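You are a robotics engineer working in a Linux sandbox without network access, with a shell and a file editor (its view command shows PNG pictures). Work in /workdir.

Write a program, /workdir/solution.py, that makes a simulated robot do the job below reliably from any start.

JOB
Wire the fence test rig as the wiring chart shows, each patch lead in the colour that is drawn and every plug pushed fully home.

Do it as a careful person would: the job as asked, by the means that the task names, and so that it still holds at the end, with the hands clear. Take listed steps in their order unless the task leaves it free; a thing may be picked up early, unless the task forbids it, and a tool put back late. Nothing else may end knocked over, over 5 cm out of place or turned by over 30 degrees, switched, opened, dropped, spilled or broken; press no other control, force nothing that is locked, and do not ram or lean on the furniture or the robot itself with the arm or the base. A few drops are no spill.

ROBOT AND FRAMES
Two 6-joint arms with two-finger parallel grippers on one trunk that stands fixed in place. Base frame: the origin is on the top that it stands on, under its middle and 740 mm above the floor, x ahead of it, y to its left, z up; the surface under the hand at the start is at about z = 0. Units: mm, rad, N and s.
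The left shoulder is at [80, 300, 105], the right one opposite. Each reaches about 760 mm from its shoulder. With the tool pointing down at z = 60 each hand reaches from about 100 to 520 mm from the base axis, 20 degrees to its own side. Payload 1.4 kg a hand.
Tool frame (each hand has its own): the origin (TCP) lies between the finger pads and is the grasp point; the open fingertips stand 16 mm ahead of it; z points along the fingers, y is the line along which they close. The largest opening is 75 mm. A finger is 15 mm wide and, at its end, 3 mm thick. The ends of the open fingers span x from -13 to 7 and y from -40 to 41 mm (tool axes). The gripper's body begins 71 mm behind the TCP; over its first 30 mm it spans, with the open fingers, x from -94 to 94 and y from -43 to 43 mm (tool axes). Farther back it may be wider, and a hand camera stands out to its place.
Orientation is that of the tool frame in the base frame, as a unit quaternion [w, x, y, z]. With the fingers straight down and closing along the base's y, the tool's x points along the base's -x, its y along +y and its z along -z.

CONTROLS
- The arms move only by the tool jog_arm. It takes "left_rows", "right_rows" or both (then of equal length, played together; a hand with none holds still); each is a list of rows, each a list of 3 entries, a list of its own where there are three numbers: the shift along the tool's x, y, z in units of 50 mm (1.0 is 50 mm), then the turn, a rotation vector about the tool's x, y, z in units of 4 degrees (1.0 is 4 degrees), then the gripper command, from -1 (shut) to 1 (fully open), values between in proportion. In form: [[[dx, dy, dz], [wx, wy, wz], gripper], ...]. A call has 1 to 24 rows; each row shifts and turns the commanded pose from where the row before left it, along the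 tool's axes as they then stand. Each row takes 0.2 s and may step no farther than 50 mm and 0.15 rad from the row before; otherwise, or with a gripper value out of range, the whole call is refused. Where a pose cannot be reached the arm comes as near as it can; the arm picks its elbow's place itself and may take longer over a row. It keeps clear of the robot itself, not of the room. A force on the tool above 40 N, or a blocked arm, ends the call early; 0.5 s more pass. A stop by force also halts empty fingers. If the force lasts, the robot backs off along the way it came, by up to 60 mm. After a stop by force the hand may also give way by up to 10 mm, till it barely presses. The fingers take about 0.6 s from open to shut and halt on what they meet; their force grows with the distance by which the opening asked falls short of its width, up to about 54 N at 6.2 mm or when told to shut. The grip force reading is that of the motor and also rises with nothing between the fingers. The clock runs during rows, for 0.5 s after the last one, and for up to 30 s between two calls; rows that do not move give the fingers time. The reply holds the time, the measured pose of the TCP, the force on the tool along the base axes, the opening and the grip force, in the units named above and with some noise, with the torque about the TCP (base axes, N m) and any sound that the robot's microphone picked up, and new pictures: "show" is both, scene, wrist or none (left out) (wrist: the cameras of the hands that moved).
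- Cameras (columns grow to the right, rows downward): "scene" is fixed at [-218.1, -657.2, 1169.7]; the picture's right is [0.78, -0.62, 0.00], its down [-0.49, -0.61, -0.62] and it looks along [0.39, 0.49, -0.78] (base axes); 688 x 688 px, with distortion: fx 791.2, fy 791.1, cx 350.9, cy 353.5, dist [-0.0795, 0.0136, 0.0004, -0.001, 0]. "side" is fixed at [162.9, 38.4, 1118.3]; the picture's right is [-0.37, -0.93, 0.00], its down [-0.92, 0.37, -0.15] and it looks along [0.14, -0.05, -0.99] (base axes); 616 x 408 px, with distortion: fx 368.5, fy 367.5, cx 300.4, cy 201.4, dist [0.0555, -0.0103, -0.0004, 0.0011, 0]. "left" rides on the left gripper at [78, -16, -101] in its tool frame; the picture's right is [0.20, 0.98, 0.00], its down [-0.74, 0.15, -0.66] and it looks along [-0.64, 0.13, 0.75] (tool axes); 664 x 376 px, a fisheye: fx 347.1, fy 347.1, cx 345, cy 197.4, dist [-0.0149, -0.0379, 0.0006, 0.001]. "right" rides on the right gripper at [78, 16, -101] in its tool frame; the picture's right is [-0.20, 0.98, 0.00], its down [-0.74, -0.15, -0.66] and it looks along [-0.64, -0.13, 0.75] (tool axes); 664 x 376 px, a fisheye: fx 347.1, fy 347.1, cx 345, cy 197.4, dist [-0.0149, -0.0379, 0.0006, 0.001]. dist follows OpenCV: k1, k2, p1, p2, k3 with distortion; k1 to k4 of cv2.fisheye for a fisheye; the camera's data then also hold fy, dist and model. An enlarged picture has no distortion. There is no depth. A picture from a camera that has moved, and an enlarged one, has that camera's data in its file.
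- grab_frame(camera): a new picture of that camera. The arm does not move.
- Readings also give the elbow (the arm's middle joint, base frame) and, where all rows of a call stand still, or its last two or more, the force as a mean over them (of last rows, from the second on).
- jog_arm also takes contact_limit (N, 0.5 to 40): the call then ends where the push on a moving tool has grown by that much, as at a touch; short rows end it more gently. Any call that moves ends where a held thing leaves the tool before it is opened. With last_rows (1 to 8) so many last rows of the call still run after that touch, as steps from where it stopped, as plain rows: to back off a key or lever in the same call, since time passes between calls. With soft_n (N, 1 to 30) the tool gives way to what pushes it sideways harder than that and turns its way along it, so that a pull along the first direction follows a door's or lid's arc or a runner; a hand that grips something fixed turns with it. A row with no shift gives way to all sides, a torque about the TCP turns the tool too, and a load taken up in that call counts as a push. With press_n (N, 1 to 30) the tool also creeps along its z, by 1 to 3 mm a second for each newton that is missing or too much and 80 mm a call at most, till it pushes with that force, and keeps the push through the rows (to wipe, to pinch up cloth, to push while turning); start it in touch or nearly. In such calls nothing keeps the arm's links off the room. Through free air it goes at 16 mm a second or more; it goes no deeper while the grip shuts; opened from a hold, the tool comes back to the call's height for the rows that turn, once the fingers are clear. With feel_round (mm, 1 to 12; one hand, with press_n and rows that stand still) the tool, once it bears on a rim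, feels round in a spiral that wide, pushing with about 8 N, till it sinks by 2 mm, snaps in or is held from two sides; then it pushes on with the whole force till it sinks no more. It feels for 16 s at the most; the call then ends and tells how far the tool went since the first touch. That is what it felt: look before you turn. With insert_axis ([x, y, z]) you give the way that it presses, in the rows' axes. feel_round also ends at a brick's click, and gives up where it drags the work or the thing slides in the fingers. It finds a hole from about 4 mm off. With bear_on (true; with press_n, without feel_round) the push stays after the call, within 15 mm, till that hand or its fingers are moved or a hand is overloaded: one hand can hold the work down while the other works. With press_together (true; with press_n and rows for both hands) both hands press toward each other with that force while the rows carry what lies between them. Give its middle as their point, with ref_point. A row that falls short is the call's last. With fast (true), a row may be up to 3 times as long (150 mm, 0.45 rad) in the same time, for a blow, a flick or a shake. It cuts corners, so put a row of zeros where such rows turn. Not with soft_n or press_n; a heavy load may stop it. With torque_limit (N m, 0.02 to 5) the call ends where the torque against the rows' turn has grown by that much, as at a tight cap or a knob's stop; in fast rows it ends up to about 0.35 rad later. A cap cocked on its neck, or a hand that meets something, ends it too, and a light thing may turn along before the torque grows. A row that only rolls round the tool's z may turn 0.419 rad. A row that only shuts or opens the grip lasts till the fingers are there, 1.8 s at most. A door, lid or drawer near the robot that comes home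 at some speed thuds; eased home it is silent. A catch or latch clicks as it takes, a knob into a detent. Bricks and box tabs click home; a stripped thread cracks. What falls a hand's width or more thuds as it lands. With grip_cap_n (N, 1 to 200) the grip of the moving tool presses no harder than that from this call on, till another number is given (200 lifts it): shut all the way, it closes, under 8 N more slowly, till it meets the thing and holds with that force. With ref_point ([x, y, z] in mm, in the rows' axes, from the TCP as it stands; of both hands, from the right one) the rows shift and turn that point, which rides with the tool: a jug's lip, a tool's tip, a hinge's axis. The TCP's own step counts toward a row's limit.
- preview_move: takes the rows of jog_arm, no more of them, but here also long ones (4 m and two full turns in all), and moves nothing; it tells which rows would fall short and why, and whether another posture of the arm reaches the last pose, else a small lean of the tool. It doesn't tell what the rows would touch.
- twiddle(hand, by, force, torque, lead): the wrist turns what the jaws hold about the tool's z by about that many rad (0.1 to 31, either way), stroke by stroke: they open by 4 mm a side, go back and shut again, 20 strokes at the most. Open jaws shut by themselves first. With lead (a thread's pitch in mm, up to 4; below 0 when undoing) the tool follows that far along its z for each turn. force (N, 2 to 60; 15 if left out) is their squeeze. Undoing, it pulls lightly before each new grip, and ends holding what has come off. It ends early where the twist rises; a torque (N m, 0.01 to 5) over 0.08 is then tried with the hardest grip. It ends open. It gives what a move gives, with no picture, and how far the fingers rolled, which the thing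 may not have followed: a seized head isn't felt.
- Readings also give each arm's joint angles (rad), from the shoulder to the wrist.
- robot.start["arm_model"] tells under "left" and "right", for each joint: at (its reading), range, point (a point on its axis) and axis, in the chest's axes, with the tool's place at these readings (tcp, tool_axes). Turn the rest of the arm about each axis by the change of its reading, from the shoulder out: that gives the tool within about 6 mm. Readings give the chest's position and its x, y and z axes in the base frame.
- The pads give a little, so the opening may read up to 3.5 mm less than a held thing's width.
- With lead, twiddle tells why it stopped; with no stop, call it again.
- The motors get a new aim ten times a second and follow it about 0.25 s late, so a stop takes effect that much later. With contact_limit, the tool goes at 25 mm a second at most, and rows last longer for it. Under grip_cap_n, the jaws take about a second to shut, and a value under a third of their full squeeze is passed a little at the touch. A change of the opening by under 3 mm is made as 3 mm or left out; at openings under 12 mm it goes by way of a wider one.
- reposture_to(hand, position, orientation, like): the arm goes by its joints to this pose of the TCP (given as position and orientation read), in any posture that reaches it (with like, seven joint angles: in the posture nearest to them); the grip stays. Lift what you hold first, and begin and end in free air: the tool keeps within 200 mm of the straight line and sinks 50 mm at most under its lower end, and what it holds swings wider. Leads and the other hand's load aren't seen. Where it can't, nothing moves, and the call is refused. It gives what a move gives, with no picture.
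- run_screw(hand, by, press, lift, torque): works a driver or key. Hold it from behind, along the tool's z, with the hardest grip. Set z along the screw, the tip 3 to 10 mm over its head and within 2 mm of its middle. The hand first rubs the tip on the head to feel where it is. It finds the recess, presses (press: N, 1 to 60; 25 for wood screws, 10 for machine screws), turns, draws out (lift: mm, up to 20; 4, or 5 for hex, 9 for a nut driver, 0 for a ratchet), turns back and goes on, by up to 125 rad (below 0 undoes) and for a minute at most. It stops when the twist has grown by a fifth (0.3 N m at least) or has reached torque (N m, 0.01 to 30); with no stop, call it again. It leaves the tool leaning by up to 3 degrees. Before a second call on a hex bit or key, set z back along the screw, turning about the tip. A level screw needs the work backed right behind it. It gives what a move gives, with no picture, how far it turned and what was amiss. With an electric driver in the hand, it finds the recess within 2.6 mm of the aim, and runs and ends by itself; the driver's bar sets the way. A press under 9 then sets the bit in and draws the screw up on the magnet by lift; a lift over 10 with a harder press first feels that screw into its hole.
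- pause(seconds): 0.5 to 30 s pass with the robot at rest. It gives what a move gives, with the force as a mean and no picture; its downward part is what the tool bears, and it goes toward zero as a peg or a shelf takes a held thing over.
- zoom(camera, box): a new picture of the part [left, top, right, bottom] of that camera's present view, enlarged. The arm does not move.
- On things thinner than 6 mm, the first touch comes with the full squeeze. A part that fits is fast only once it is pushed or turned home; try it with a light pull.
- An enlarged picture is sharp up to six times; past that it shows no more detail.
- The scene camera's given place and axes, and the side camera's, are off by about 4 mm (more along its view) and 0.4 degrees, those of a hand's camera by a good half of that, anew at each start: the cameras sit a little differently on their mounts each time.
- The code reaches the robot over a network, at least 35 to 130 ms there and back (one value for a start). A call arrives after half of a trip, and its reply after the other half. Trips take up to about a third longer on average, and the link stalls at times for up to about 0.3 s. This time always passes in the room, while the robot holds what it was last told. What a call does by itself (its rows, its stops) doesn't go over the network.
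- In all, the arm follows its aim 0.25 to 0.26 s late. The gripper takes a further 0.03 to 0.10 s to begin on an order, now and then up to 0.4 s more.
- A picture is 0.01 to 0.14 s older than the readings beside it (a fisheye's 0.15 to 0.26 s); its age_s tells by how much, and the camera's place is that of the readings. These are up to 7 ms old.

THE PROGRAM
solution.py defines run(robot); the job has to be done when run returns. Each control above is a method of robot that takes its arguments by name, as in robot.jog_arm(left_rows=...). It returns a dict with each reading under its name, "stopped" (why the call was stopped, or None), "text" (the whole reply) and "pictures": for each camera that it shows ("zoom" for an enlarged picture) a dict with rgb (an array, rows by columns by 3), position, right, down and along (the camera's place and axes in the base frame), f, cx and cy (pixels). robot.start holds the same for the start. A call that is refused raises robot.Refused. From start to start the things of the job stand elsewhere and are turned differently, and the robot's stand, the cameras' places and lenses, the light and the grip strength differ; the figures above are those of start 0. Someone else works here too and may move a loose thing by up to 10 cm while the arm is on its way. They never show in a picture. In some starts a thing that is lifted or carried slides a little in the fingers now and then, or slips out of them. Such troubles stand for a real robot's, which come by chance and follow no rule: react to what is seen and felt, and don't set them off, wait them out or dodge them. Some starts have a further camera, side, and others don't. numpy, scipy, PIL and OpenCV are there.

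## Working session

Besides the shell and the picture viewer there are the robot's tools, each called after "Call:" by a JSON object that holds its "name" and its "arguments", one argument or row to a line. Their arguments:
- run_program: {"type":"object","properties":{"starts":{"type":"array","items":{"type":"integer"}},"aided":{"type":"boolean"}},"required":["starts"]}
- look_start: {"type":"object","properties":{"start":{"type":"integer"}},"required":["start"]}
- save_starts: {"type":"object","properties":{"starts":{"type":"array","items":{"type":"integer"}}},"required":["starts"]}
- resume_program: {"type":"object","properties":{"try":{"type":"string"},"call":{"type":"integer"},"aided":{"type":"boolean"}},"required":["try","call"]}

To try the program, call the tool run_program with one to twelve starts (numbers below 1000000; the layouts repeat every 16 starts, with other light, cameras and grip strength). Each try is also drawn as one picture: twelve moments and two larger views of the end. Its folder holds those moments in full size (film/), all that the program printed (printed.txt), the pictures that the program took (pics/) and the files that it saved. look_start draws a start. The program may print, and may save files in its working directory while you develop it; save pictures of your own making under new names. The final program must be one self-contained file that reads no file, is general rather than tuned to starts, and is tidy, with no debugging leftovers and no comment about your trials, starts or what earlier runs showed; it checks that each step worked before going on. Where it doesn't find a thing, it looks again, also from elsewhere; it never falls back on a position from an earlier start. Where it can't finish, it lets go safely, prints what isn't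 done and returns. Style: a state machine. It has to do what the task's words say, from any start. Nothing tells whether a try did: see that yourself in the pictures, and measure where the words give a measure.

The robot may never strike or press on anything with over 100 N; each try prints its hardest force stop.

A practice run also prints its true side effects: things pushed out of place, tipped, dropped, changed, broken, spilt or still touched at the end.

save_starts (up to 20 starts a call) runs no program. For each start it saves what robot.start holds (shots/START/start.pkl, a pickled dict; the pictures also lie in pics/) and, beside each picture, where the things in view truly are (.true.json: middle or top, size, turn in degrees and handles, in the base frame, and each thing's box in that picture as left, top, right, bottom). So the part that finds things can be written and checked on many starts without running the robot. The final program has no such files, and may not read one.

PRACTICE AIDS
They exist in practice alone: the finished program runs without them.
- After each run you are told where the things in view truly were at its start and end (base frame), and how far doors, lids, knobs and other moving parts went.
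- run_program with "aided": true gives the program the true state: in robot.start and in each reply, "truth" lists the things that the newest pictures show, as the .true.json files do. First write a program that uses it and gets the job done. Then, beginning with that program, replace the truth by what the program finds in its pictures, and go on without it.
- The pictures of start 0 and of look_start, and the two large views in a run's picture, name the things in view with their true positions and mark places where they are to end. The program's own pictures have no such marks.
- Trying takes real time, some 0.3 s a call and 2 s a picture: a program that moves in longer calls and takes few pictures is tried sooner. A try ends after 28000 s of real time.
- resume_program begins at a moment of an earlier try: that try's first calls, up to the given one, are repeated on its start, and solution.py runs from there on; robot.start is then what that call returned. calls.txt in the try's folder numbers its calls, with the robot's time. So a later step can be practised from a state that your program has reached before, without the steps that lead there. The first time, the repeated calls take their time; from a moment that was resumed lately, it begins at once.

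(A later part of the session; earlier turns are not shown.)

View /workdir/v/a4.jpg

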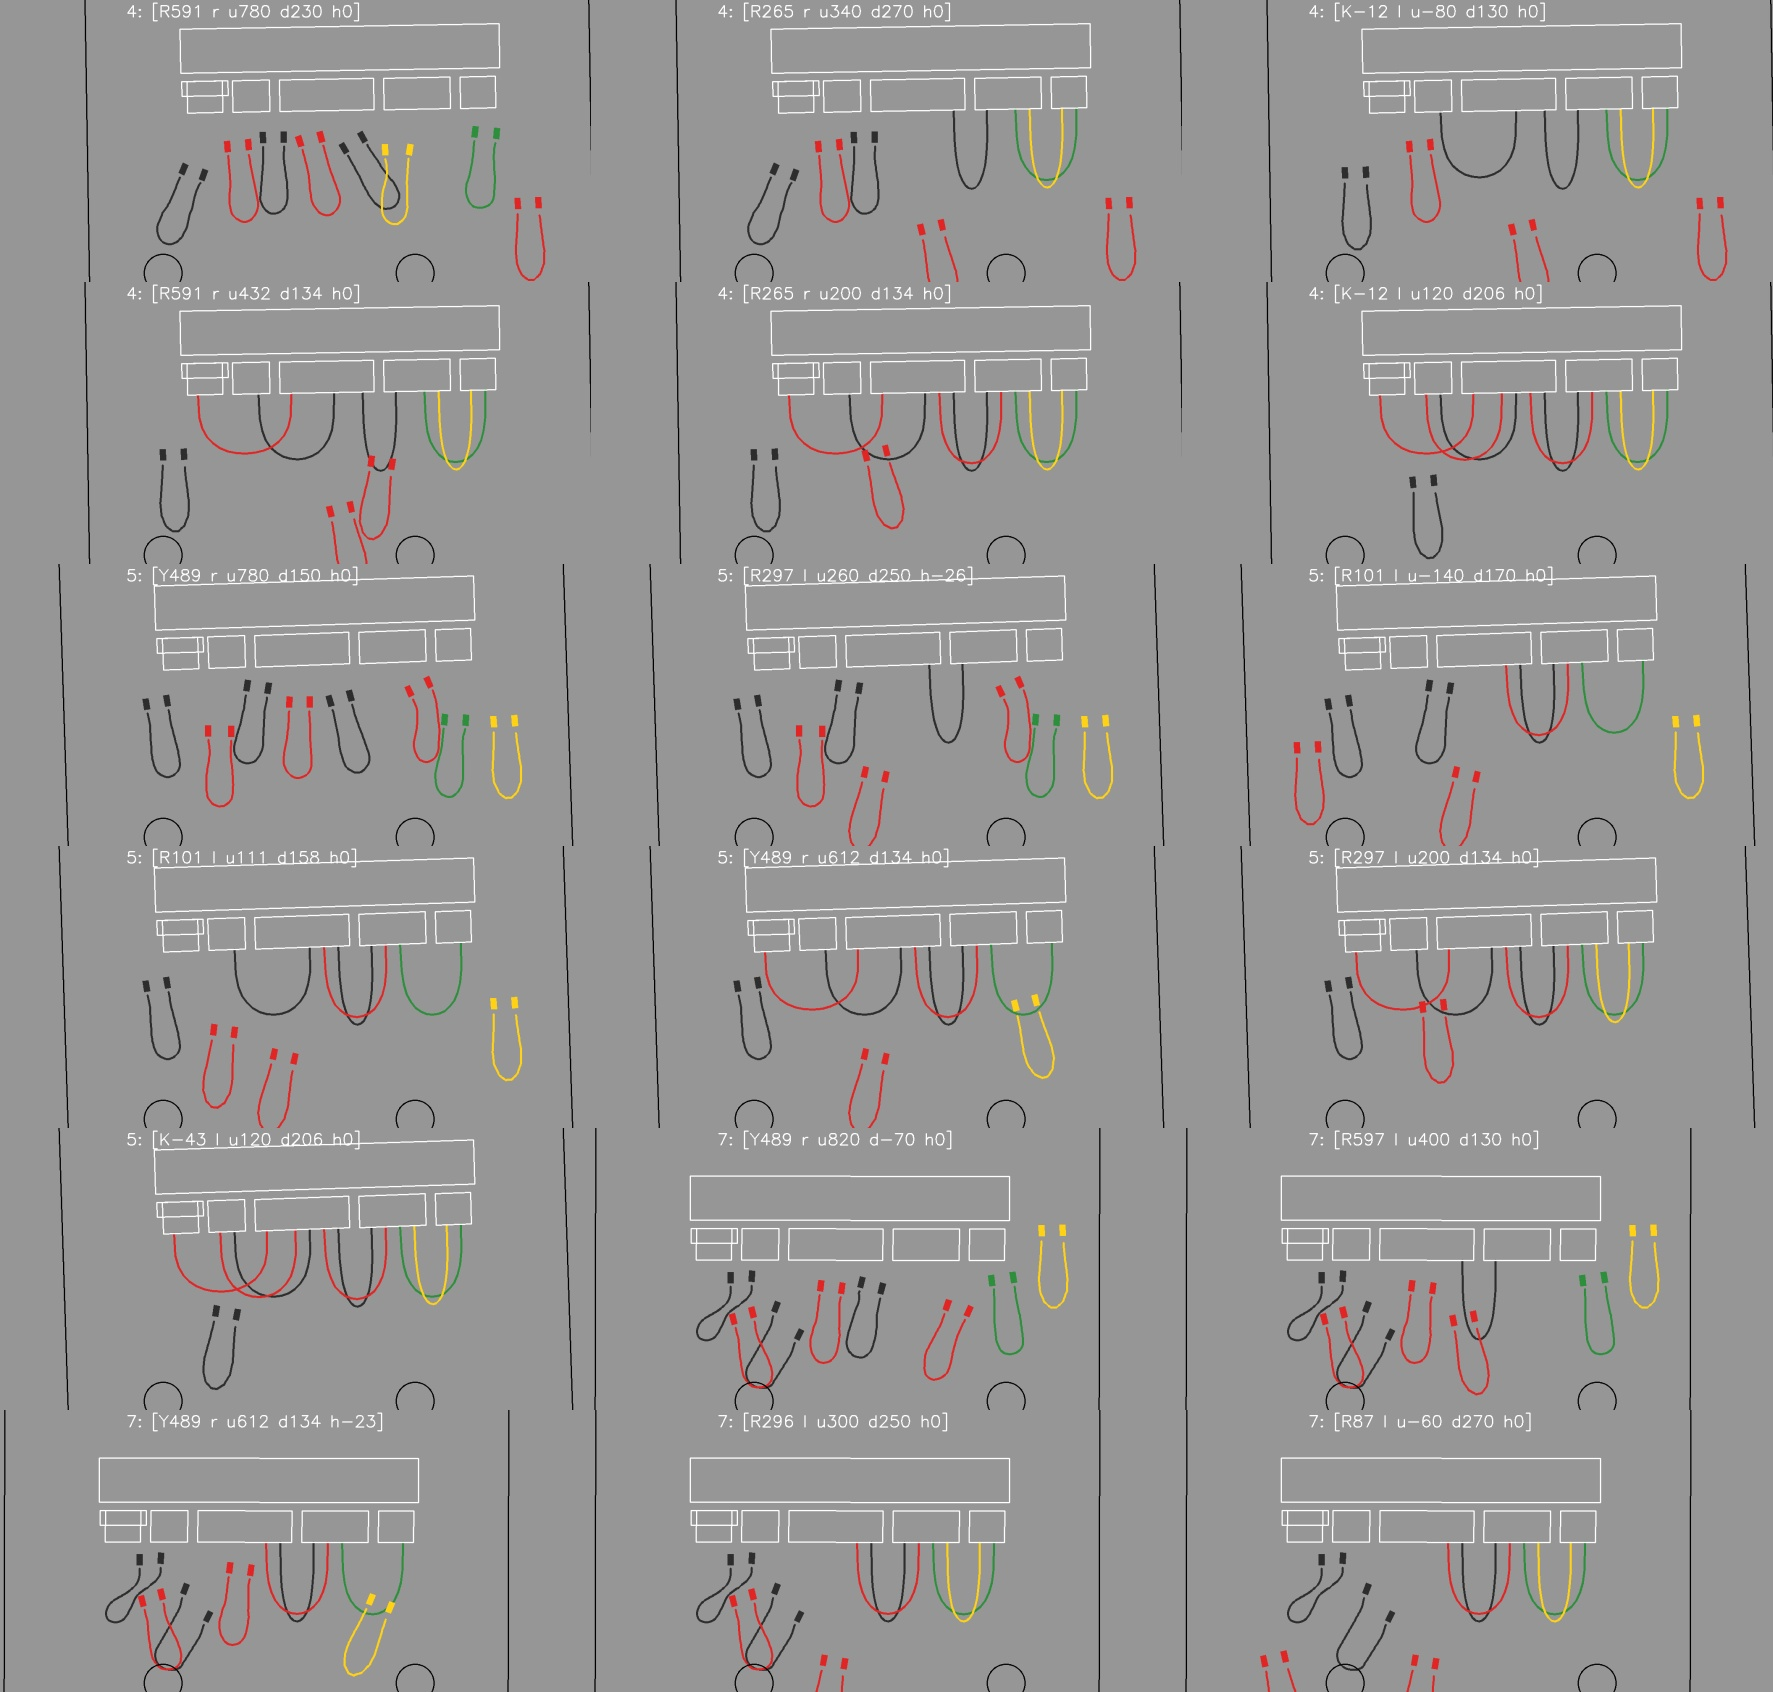

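```bash
cd /workdir; wc -l src/*.py dev/*.py dev/*.sh; cat src/m7_plan.py
```

```text
   216 src/m1_geom.py
   340 src/m2_rig.py
   240 src/m3_bench.py
   107 src/m4_fit.py
   227 src/m5_arms.py
    89 src/m6_leads.py
   431 src/m7_plan.py
   459 src/m8_job.py
    19 dev/b1.py
   114 dev/base.py
    29 dev/c1.py
    22 dev/c2.py
    22 dev/c3.py
    20 dev/c4.py
    12 dev/c5.py
    52 dev/d1.py
    98 dev/dbg.py
    25 dev/e1.py
    22 dev/e10.py
    30 dev/e11.py
    46 dev/e12.py
    17 dev/e13.py
    32 dev/e2.py
    36 dev/e3.py
    17 dev/e4.py
    19 dev/e5.py
    15 dev/e6.py
    16 dev/e7.py
    18 dev/e8.py
    21 dev/e9.py
    10 dev/ed.py
     4 dev/f1.py
    19 dev/f2.py
    10 dev/f3.py
    16 dev/f4.py
    35 dev/f5.py
    34 dev/fitj.py
    31 dev/fitj2.py
    13 dev/fr.py
    12 dev/fr2.py
     9 dev/g1.py
    14 dev/g2.py
    11 dev/g3.py
     9 dev/g4.py
    20 dev/g5.py
    33 dev/k1.py
     1 dev/model0.py
    55 dev/ps.py
    19 dev/rect.py
    22 dev/rp.py
     3 dev/s1.py
     7 dev/s2.py
    23 dev/s3.py
    51 dev/sfm.py
    68 dev/sfm2.py
    12 dev/sheet.py
     5 dev/shots.py
    54 dev/t.py
     9 dev/tops.py
    23 dev/u.py
    24 dev/x1.py
    56 dev/x2.py
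     3 dev/mk.sh
     3 dev/n.sh
  3529 total


# ---------------------------------------------------------------- poses and ways for a hand with a plug

PLUGGING_TILT = math.radians(40.)  # of the fingers, so that the hand stays clear of the boxes
HANGING_TILT, HANGING_HEIGHT = math.radians(100.), 460.  # of a hand from which a whole lead hangs
PICK_OPENING, HOVER = 27., 27.
SEATED = 15.  # depth of the pin in a socket
LONGEST_SPAN = 262.  # between a lead's plugs; beyond it one drags the other


@dataclasses.dataclass(frozen=True)
class Grip:
    """How a lying plug is taken: the fingers lean toward its pin or, if backward, toward its cable."""
    hand: str
    tilt: float = PLUGGING_TILT
    backward: bool = False

    def heading(self, plug):
        return plug.heading + math.pi * self.backward

    def pose(self, plug, lift=0.8):
        """Tool pose round the plug, with the fingertips that far above its underside."""
        rot = tool_axes(self.heading(plug), self.tilt)
        position = plug.position - level(self.heading(plug)) * (3. + 8. * self.tilt / PLUGGING_TILT)
        position[2] += lift - REST_HEIGHT - (rot @ FINGERTIP)[2]
        return position, rot


GRIPS = [Grip(hand, tilt, backward) for backward in (False, True) for tilt in (PLUGGING_TILT, 0.35, 0.) for hand in HANDS]


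@dataclasses.dataclass
class Move:
    """Takes one end of a lead to a socket, or to a spot on the bench.

    With a flight, the whole lead is hoisted by that end and laid down again as `landing`.
    With a piece, it is that piece of its cable that is drawn to the spot.
    """
    lead: Lead
    end: int
    grip: Grip
    socket: str = None
    spot: Plug = None
    flight: list = None
    landing: Lead = None
    piece: Plug = None

    @property
    def plug(self):
        return self.lead.ends[self.end]


def holding_pose(held, position, heading):
    """Tool pose that holds a plug level, with its middle at a position."""
    pin = held.axes[:, 0]
    up = unit(np.cross(pin, [0., 1., 0.]))
    up *= -np.sign(up[2])
    rot = turn(UP * heading) @ np.array([pin, np.cross(up, pin), up])
    return position - rot @ held.position, rot


def plugging_pose(held, rig, hole, offset):
    """Tool pose with the held pin's tip at an offset (rig axes) from a hole."""
    return holding_pose(held, hole + rig.axes @ (np.array(offset, float) - [PIN_END, 0., 0.]), rig.heading)


def unfolding(grip, lead, end, top, swing):
    """Places of the hand as it opens a lead's U like a book and then draws it up over the point `top`."""
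    start, flat = grip.pose(lead.ends[end])[0], np.array([1., 1., 0.])
    outline = lead.outline
    fold = (outline[np.linalg.norm(outline - start, axis=1).argmax()] - start) * flat * swing
    return [start + 22 * UP, start + 0.16 * fold + 85 * UP, start + 0.45 * fold + 165 * UP,
            0.8 * (start + 0.72 * fold) * flat + 0.2 * top * flat + 240 * UP,
            0.4 * (start + 0.9 * fold) * flat + 0.6 * top * flat + 340 * UP,
            top * flat + 410 * UP, top * flat + HANGING_HEIGHT * UP]


def flight(cell, grip, places, heading):
    """Joint positions, one a row, through these places from the bench upward; None if there is no room.

    The hand starts with that heading; as it rises it turns away from its shoulder and tips the plug up.
    """
    shoulder, path = cell.calibration.chains[grip.hand].points[0], []
    q = cell.reach(grip.hand, places[0], tool_axes(heading, grip.tilt), 14., 0.)
    for place in eased(places, 30.) if q is not None else []:
        outward = math.atan2(place[1] - shoulder[1], place[0] - shoulder[0])
        rot = tool_axes(heading + np.interp(place[2], (60., 300.), (0., wrap(outward - heading))),
                        np.interp(place[2], (40., 380.), (grip.tilt, HANGING_TILT)))
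        q, margin = cell.calibration.joints_for(grip.hand, place, rot, q)
        if margin < 0.05 or cell.clearance(grip.hand, q, 14.) < min(15., place[2] / 8 - 2.):
            return None
        path.append(q)
    return path or None


def eased(places, pace):
    """Points along a line through these places, with the steps growing to that pace and shrinking again."""
    lengths = np.r_[0., np.cumsum(np.linalg.norm(np.diff(places, axis=0), axis=1))]
    shares = np.linspace(0., 1., math.ceil(1.7 * lengths[-1] / pace) + 4)
    shares = shares - 0.8 * np.sin(2 * math.pi * shares) / (2 * math.pi)
    return np.stack([np.interp(shares * lengths[-1], lengths, column) for column in np.transpose(places)], 1)


def arch(rig, wire):
    """Roughly where the cable of a finished wire will lie."""
    left, right = SOCKETS[wire[0]][0], SOCKETS[wire[1]][0]
    angles = np.linspace(0., math.pi, 17)
    across = (left + right) / 2 - (right - left) / 2 * np.cos(angles)
    depth = np.interp(right - left, (79., 147., 222.), (188., 170., 142.))
    return rig.to_base(np.stack([-depth * np.abs(np.sin(angles)) ** 0.6, -across, 0 * across], 1))


# ---------------------------------------------------------------- choosing the next move

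def cramp(gap):
    """The cost of laying a lead that close to something, counted in moves."""
    return (np.maximum(55. - gap, 0.) / 22.) ** 3


class Planner:
    """Chooses the next move, so that no cable is ever laid over a loose lead or lifted by one.

    A lead is wired only when it lies on top, near its sockets, and nothing else lies where its cable
    will sweep. Leads that are in the way are first hoisted and laid aside, the topmost first.
    """
    PATIENCE = 7  # leads laid aside in a row before the rules are waived

    def __init__(self, cell, bench):
        self.cell, self.bench = cell, bench
        self.setbacks, self.laid, self.graspable = [], [], {}

    @property
    def rig(self):
        return self.cell.calibration.rig

    def troubles(self, plug):
        """How often an attempt on the plug that lies here has failed."""
        return sum(np.linalg.norm(place - plug.position) < 18 for place in self.setbacks)

    def assign(self, leads):
        """The wire for each lead: the one it has begun, else the least way from where it lies."""
        wires = {}
        for colour in COLOURS:
            free = [wire for wire in CHART if wire[2] == colour and not set(wire) & set(self.cell.filled)]
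            fresh = [lead for lead in leads if lead.colour == colour and len(lead.loose) == 2]
            wires.update(zip(fresh, min(itertools.permutations(free, len(fresh)), key=lambda order: sum(
                abs(self.rig.along(end.position) - SOCKETS[name][0]) ** 1.3
                for lead, wire in zip(fresh, order) for end, name in zip(lead.ends, wire)))))
        for lead in leads:
            if len(lead.loose) == 1:
                wires[lead] = next(wire for wire in CHART if lead.ends[1 - lead.loose[0]] in wire)
        return wires

    def hindrance(self, plug):
        """The cost of what lies across a plug or where the fingers have to go, and of earlier failures."""
        sides = [self.bench.clutter(plug.around(np.arange(-22, 19, 2), (side * 14, side * 16))) for side in (-1, 1)]
        top = plug.around(np.arange(-12, 11, 1), (-1.5, 0, 1.5))
        across = max(self.bench.value(colour, top).reshape(-1, 3).mean(1).max()
                     for colour in COLOURS if colour != plug.colour)
        return (2. * np.clip(2 * across - 0.7, 0, 1) + 0.5 * min(side.max() for side in sides) ** 2
                + 0.5 * sum(side.mean() for side in sides) + 0.7 * self.troubles(plug))

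    def covers(self, lead, leads):
        """Where other cables lie over this lead: {that lead, or None for a wired one: points}."""
        found, newest = {}, any(np.linalg.norm(lead.outline - place, axis=1).min() < 12 for place in self.laid)
        if lead.path is not None:
            points = np.linspace(lead.path[:-1], lead.path[1:], 5, endpoint=False).reshape(-1, 2)
            own = self.bench.value(lead.colour, points)
            for colour in COLOURS:
                hidden = points[self.bench.value(colour, points) > np.maximum(own + 0.15, 0.5)]
                for other in [other for other in leads if other.colour == colour and other is not lead]:
                    tree = cKDTree(other.outline[:, :2])
                    if colour == lead.colour:
                        found[other] = points[tree.query(points)[0] < 3.]
                    else:
                        near = tree.query(hidden)[0] < 9.
                        found[other], hidden = hidden[near], hidden[~near]
                if len(hidden) > 1 and not newest and any(SOCKETS[name][1] == colour for name in self.cell.filled):
                    found[None] = hidden
        return {other: points for other, points in found.items() if len(points)}

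    # -------- what the hands can do

    def can_grasp(self, grip, plug):
        key = (grip, *np.round(np.r_[plug.position, 100 * plug.heading]))
        if key not in self.graspable:
            position, rot = grip.pose(plug)
            self.graspable[key] = all(self.cell.reach(grip.hand, position + UP * rise, rot, PICK_OPENING, 3.) is not None
                                      for rise in (0., HOVER))
        return self.graspable[key]

    def plugging(self, lead, end, socket):
        """The move that takes this end straight to a socket, or None."""
        plug, hole = lead.ends[end], self.rig.socket(socket)
        for grip in map(Grip, HANDS if plug.position[1] + hole[1] > 0 else HANDS[::-1]):
            held = plug.into(*grip.pose(plug))
            if self.can_grasp(grip, plug) and all(
                    self.cell.reach(grip.hand, *plugging_pose(held, self.rig, hole, (depth, 0, 0)), 14., 1.) is not None
                    for depth in (-12., SEATED)):
                return Move(lead, end, grip, socket)
        return None

    def aftermath(self, lead, end, wire):
        """The lead with that end plugged in, its other plug turned by the cable; None if it lies unfit for that."""
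        way, rig, socket = 2 * end - 1, self.rig, wire[end]
        plug, other = lead.ends[end], lead.ends[1 - end]
        outward = way * (SOCKETS[socket][0] - rig.along(plug.position))
        depths = [-rig.to_rig(each.position)[0] for each in (plug, other)]
        if (outward < -35 or way * (rig.along(plug.position) - rig.along(other.position)) < 12
                or way * (SOCKETS[socket][0] - rig.along(other.at(-RELIEF_END))) < 22
                or np.linalg.norm(end_point(rig, socket) - end_point(rig, other)) > LONGEST_SPAN
                or max(abs(wrap(each.heading - rig.heading)) for each in lead.ends) > 1.2):
            return None
        position = other.position + rig.axes[:, 0] * np.clip(0.25 * (depths[1] - 50), 0, 40)
        heading = rig.heading + way * np.clip(0.005 * outward + 0.004 * (depths[0] - 45), 0., 1.05)
        if rig.to_rig(position)[0] > -75 and any(abs(SOCKETS[name][0] - rig.along(position)) < 50 for name in self.cell.filled):
            return None
        return Lead(lead.colour, [socket, Plug(lead.colour, position, turn(UP * heading))][::-way])

    def first_plugging(self, lead, end, wire):
        """The move that begins a wire with that end, if the other end can follow; or None."""
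        after = self.aftermath(lead, end, wire)
        return after and self.plugging(after, 1 - end, wire[1 - end]) and self.plugging(lead, end, wire[end])

    def spots(self, along):
        """Places on the bench for a single plug, the clear ones near that distance along the rig first."""
        spots = []
        for depth, shift in itertools.product(range(55, 220, 12), range(-72, 73, 12)):
            spot = Plug('', self.rig.to_base([-depth, -along - shift, REST_HEIGHT]), self.rig.axes)
            near = self.bench.clutter(spot.around(np.arange(-24, 31, 2), np.arange(-14, 15, 2))).mean()
            wide = self.bench.clutter(spot.around(np.arange(-45, 41, 3), np.arange(-27, 28, 3))).mean()
            before = min([99.] + [abs(along + shift - SOCKETS[name][0]) for name in self.cell.filled])
            spots.append((300 * near + 100 * wide + 0.15 * abs(shift) + 0.05 * abs(depth - 110)
                          + 30 * (before < 30 and depth < 110) + 20 * self.troubles(spot), spot))
        return [spot for _, spot in sorted(spots, key=lambda entry: entry[0])]

    def shifting(self, lead, end, socket):
        """The move that lays one plug down straight before its socket, or None."""
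        grips = [grip for grip in GRIPS if self.can_grasp(grip, lead.ends[end])]
        for spot in self.spots(SOCKETS[socket][0])[:60] if grips else []:
            for grip in grips:
                if self.can_grasp(grip, spot) and self.plugging(Lead(lead.colour, [spot]), 0, socket):
                    return Move(lead, end, grip, spot=spot)
        return None

    def tugging(self, lead, end):
        """The move that draws a plug that cannot be gripped away from the boxes by its cable, or None."""
        plug, path = lead.ends[end], np.zeros((0, 2)) if lead.path is None else lead.path
        path = path[::-1] if len(path) and np.linalg.norm(path[0] - end_point(self.rig, plug)[:2]) > 15 else path
        for grip, k in itertools.product(GRIPS, range(7, min(30, len(path) - 1), 2)):
            ahead = path[k - 1] - path[k + 1]
            piece = Plug(lead.colour, np.r_[path[k], REST_HEIGHT], turn(UP * math.atan2(ahead[1], ahead[0])))
            spot = Plug(lead.colour, piece.at(-25.) - 60 * self.rig.axes[:, 0], piece.axes)
            if (self.bench.clutter(piece.around(np.arange(-14, 11, 2), (-13, -10, -7, 7, 10, 13))).max() < 0.5
                    and not self.troubles(piece) and self.can_grasp(grip, piece) and self.can_grasp(grip, spot)):
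                return Move(lead, end, grip, spot=spot, piece=piece)
        return None

    def hoists(self, lead, covers):
        """Ways to hoist a lead, the best first: (end, grip, flight up, place at the top)."""
        pinned = np.vstack(list(covers.values())).mean(0) if covers else None

        def cost(choice):
            end, grip = choice
            plug = lead.ends[end]
            near = 0. if pinned is None else -np.linalg.norm(plug.position[:2] - pinned) / 300
            return self.hindrance(plug) + near + 3 * (grip.tilt < PLUGGING_TILT) + 6 * grip.backward

        for end, grip in sorted(itertools.product(lead.loose, GRIPS), key=cost):
            top = self.clear_of_boxes(lead.ends[1 - end].at(-40.) if pinned is None else np.r_[pinned, 0.])
            for swing in (1., 0.6, 0.2) if self.can_grasp(grip, lead.ends[end]) else ():
                places = unfolding(grip, lead, end, top * swing + (1 - swing) * self.clear_of_boxes(lead.ends[1 - end].position), swing)
                up = flight(self.cell, grip, places, grip.heading(lead.ends[end]))
                if up:
                    yield end, grip, up, places[-1]
                    break

    def clear_of_boxes(self, point, depth=110., beside=-110.):
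        """The point, drawn back to that distance from the rig unless it lies beside the row of boxes."""
        if min(self.rig.along(point), SOCKETS['METER EARTH'][0] - self.rig.along(point)) < beside:
            return point
        return point - self.rig.axes[:, 0] * max(0., self.rig.to_rig(point)[0] + depth)

    def relaying(self, lead, hoist, landing):
        """The move that hoists a lead in that way and lays it down as `landing`, or None."""
        (end, grip, up, top), spot = hoist, landing.ends[hoist[0]]
        if not (self.can_grasp(grip, spot) and all(
                any(self.can_grasp(Grip(hand), plug) for hand in HANDS) for plug in landing.ends)):
            return None
        for swing in (1., 0.6, 0.2):
            places = unfolding(grip, landing, end, landing.ends[1 - end].at(20.), swing)
            down = flight(self.cell, grip, places, grip.heading(spot))
            if down:
                corners = [self.clear_of_boxes(place, 110., -1e4) for place in (top, places[-1])]
                across = self.carrying(grip, up[-1], [top] + corners + [places[-1]])
                return across and Move(lead, end, grip, spot=spot, flight=up + across + down[::-1], landing=landing)
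        return None

    def carrying(self, grip, q, places):
        """Joint positions that carry a hanging lead through these places, or None."""
        shoulder, path = self.cell.calibration.chains[grip.hand].points[0], []
        for place in eased(places, 36.):
            rot = tool_axes(math.atan2(place[1] - shoulder[1], place[0] - shoulder[0]), HANGING_TILT)
            q, margin = self.cell.calibration.joints_for(grip.hand, place, rot, q)
            if margin < 0.05 or self.cell.clearance(grip.hand, q, 14.) < 15.:
                return None
            path.append(q)
        return path

    # -------- where a whole lead can be laid

    def sites(self, depths, alongs, headings):
        """Sites for a resting lead, with their outlines and the cost of fixed things and wired cables nearby."""
        grid = box_corners(depths, alongs, headings)
        middles, headings = self.rig.to_base(grid * [-1, -1, 0]), grid[:, 2] + self.rig.heading
        outlines = middles[:, None] + LOOP @ Rotation.from_rotvec(headings[:, None] * UP).inv().as_matrix()
        local, plugs = self.rig.to_rig(outlines)[..., :2], LOOP[:, 0] > -30
        gaps = [np.minimum(local - BENCH[0], BENCH[1] - local).min(-1) - 25 * plugs]
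        gaps += [np.linalg.norm(np.maximum(np.maximum(low[:2] - local, local - high[:2]), 0), axis=-1) - 15 * plugs
                 for low, high in obstacles(self.cell.filled)]
        gaps += [np.linalg.norm(outlines[..., :2] - foot[:2], axis=-1) - 25 - 70 * plugs
                 for foot in [0 * UP] + [chain.points[0] for chain in self.cell.calibration.chains.values()]]
        costs = cramp(np.min(gaps, axis=(0, 2))) + 0.25 * grid[:, 2] ** 2
        for wire in CHART:
            if set(wire[:2]) <= set(self.cell.filled):
                costs += 0.15 * np.exp(-(beyond(outlines[:, plugs], arch(self.rig, wire)) / 22.) ** 2).max(1)
        return middles, headings, outlines, costs

    def laying_aside(self, lead, wires, covers, reserved):
        """The move that lays a lead out of everything's way and outside the reserved shape, or None."""
        middles, headings, outlines, costs = self.sites(
            np.arange(-170., 331., 20.), np.arange(-180., 861., 20.), (-1.35, -0.9, -0.45, 0., 0.45, 0.9, 1.35))
        costs += cramp(beyond(outlines, reserved).min(1) + 5.)
        for other, wire in wires.items():
            if other is not lead:
                costs += cramp(cKDTree(other.outline[:, :2]).query(outlines[..., :2])[0].min(1))
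                costs += np.clip(2. - beyond(outlines, arch(self.rig, wire)).min(1) / 30., 0., 1.)
        aside = np.linalg.norm(middles - self.berth(wires[lead]), axis=1)
        costs += np.clip(aside / 100. - 0.6, 0., 0.8) + aside / 1500.
        costs += 4. * (np.linalg.norm(middles - lead.ends[0].position / 2 - lead.ends[1].position / 2, axis=1) < 40)
        hoists = list(itertools.islice(self.hoists(lead, covers), 3))
        if not hoists:
            return self.tugging(lead, 0) or self.tugging(lead, 1)
        for index in np.argsort(costs)[:400]:
            for hoist in hoists if costs[index] < 9. else []:
                move = self.relaying(lead, hoist, resting(lead.colour, middles[index], headings[index]))
                if move:
                    return move
        return None

    def berth(self, wire):
        """The best place for the plugs of a lead that is to be that wire."""
        return self.rig.to_base([-145., -(SOCKETS[wire[0]][0] + SOCKETS[wire[1]][0]) / 2, 0.])

    # -------- the choice

    def sweep(self, lead, end, wire):
        """Points round all that a lead's cable passes over as it is wired, that end first."""
        bulge = SOCKETS[wire[end]][0] + 32 * (2 * end - 1)
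        return np.vstack([arch(self.rig, wire), lead.outline, self.rig.to_base([[-80, -bulge, 0], [-170, -bulge, 0]])])

    def in_way(self, lead, end, wire, landed, others):
        """Which of the other leads lie where this one will land or sweep, or under its finished cable."""
        points = np.vstack([other.outline for other in others] + [np.zeros((0, 3))])
        owners = [other for other in others for _ in other.outline]
        under, near = beyond(points, arch(self.rig, wire)), beyond(points, lead.outline)
        if len(lead.loose) == 1:
            return {owners[k] for k in np.flatnonzero(under < 4)}
        swept = (beyond(points, self.sweep(lead, end, wire)) < 8) & ((under < 45) | (near > 12))
        return {owners[k] for k in np.flatnonzero((under < 18) | swept | landed & (near < 30))}

    def plans(self, wires, covers):
        """Ways to finish one more wire, the cheapest first: (lead, how it lies by then, first end, leads to move)."""
        plans, fresh = [], [lead for lead in wires if len(lead.loose) == 2]
        for lead, wire in wires.items():
            layouts = [(0., lead)] if lead not in fresh or None not in covers[lead] else []
            if lead in fresh:
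                middles, headings, _, costs = self.sites(
                    np.arange(110., 231., 24.), self.rig.along(self.berth(wire)) + np.arange(-75., 76., 25.), (-0.4, 0., 0.4))
                costs += 0.3 + np.linalg.norm(middles - self.berth(wire), axis=1) / 150.
                layouts += [(costs[k], resting(lead.colour, middles[k], headings[k])) for k in np.flatnonzero(costs < 4)]
            for (cost, layout), end in itertools.product(layouts, lead.loose):
                if lead in fresh and self.aftermath(layout, end, wire) is None:
                    continue
                movers = self.in_way(layout, end, wire, layout is not lead, [each for each in fresh if each is not lead])
                for _ in fresh:
                    movers |= {top for each in movers | {lead} for top in covers[each] if top in fresh}
                if layout is not lead:
                    plans.append((cost + len(movers | {lead}), lead, layout, end, movers | {lead}))
                elif lead not in movers:
                    cost = self.hindrance(lead.ends[end]) + (0.5 * self.hindrance(lead.ends[1 - end]) if lead in fresh else -10.)
                    if lead in fresh:
                        cost += np.linalg.norm(end_point(self.rig, wire[end]) - end_point(self.rig, lead.ends[1 - end])) / 2000
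                    plans.append((cost + len(movers), lead, layout, end, movers))
        return [plan[1:] for plan in sorted(plans, key=lambda plan: plan[0])]

    def wiring(self, lead, end, wire):
        """The move that wires this end of a lead as it lies, or makes a begun lead's last plug fit for it."""
        if len(lead.loose) == 2:
            return self.first_plugging(lead, end, wire)
        socket = next(name for name in wire[:2] if name not in self.cell.filled)
        if self.troubles(lead.ends[end]) > 2:
            return self.tugging(lead, end) or self.shifting(lead, end, socket)
        return self.plugging(lead, end, socket) or self.shifting(lead, end, socket) or self.tugging(lead, end)

    def choose(self, leads):
        """The best next move, or None."""
        wires, self.graspable = self.assign(leads), {}
        covers = {lead: self.covers(lead, leads) for lead in leads}
        plans, hoists, stuck = self.plans(wires, covers), {}, set()
        for lead, layout, end, movers in plans if len(self.laid) < self.PATIENCE else []:
            wiring = None if movers & stuck else self.wiring(layout, end, wires[lead])
            if wiring and not movers:
                return wiring
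            if wiring and movers == {lead}:
                if lead not in hoists:
                    hoists[lead] = list(itertools.islice(self.hoists(lead, covers[lead]), 3))
                for move in filter(None, (self.relaying(lead, hoist, layout) for hoist in hoists[lead])):
                    return move
                if any(self.can_grasp(grip, layout.ends[k]) for k, grip, _, _ in hoists[lead]):
                    continue
            if wiring:
                mover = min(movers, key=lambda each: (sum(map(len, covers[each].values())), each is lead))
                move = self.laying_aside(mover, wires, covers[mover], self.sweep(layout, end, wires[lead]))
                if move:
                    return move
                stuck.add(mover)
        forced = (self.wiring(lead, end, wires[lead]) for lead in sorted(leads, key=lambda each: (len(each.loose), len(covers[each])))
                  for end in lead.loose)
        return next(filter(None, forced), None)
```

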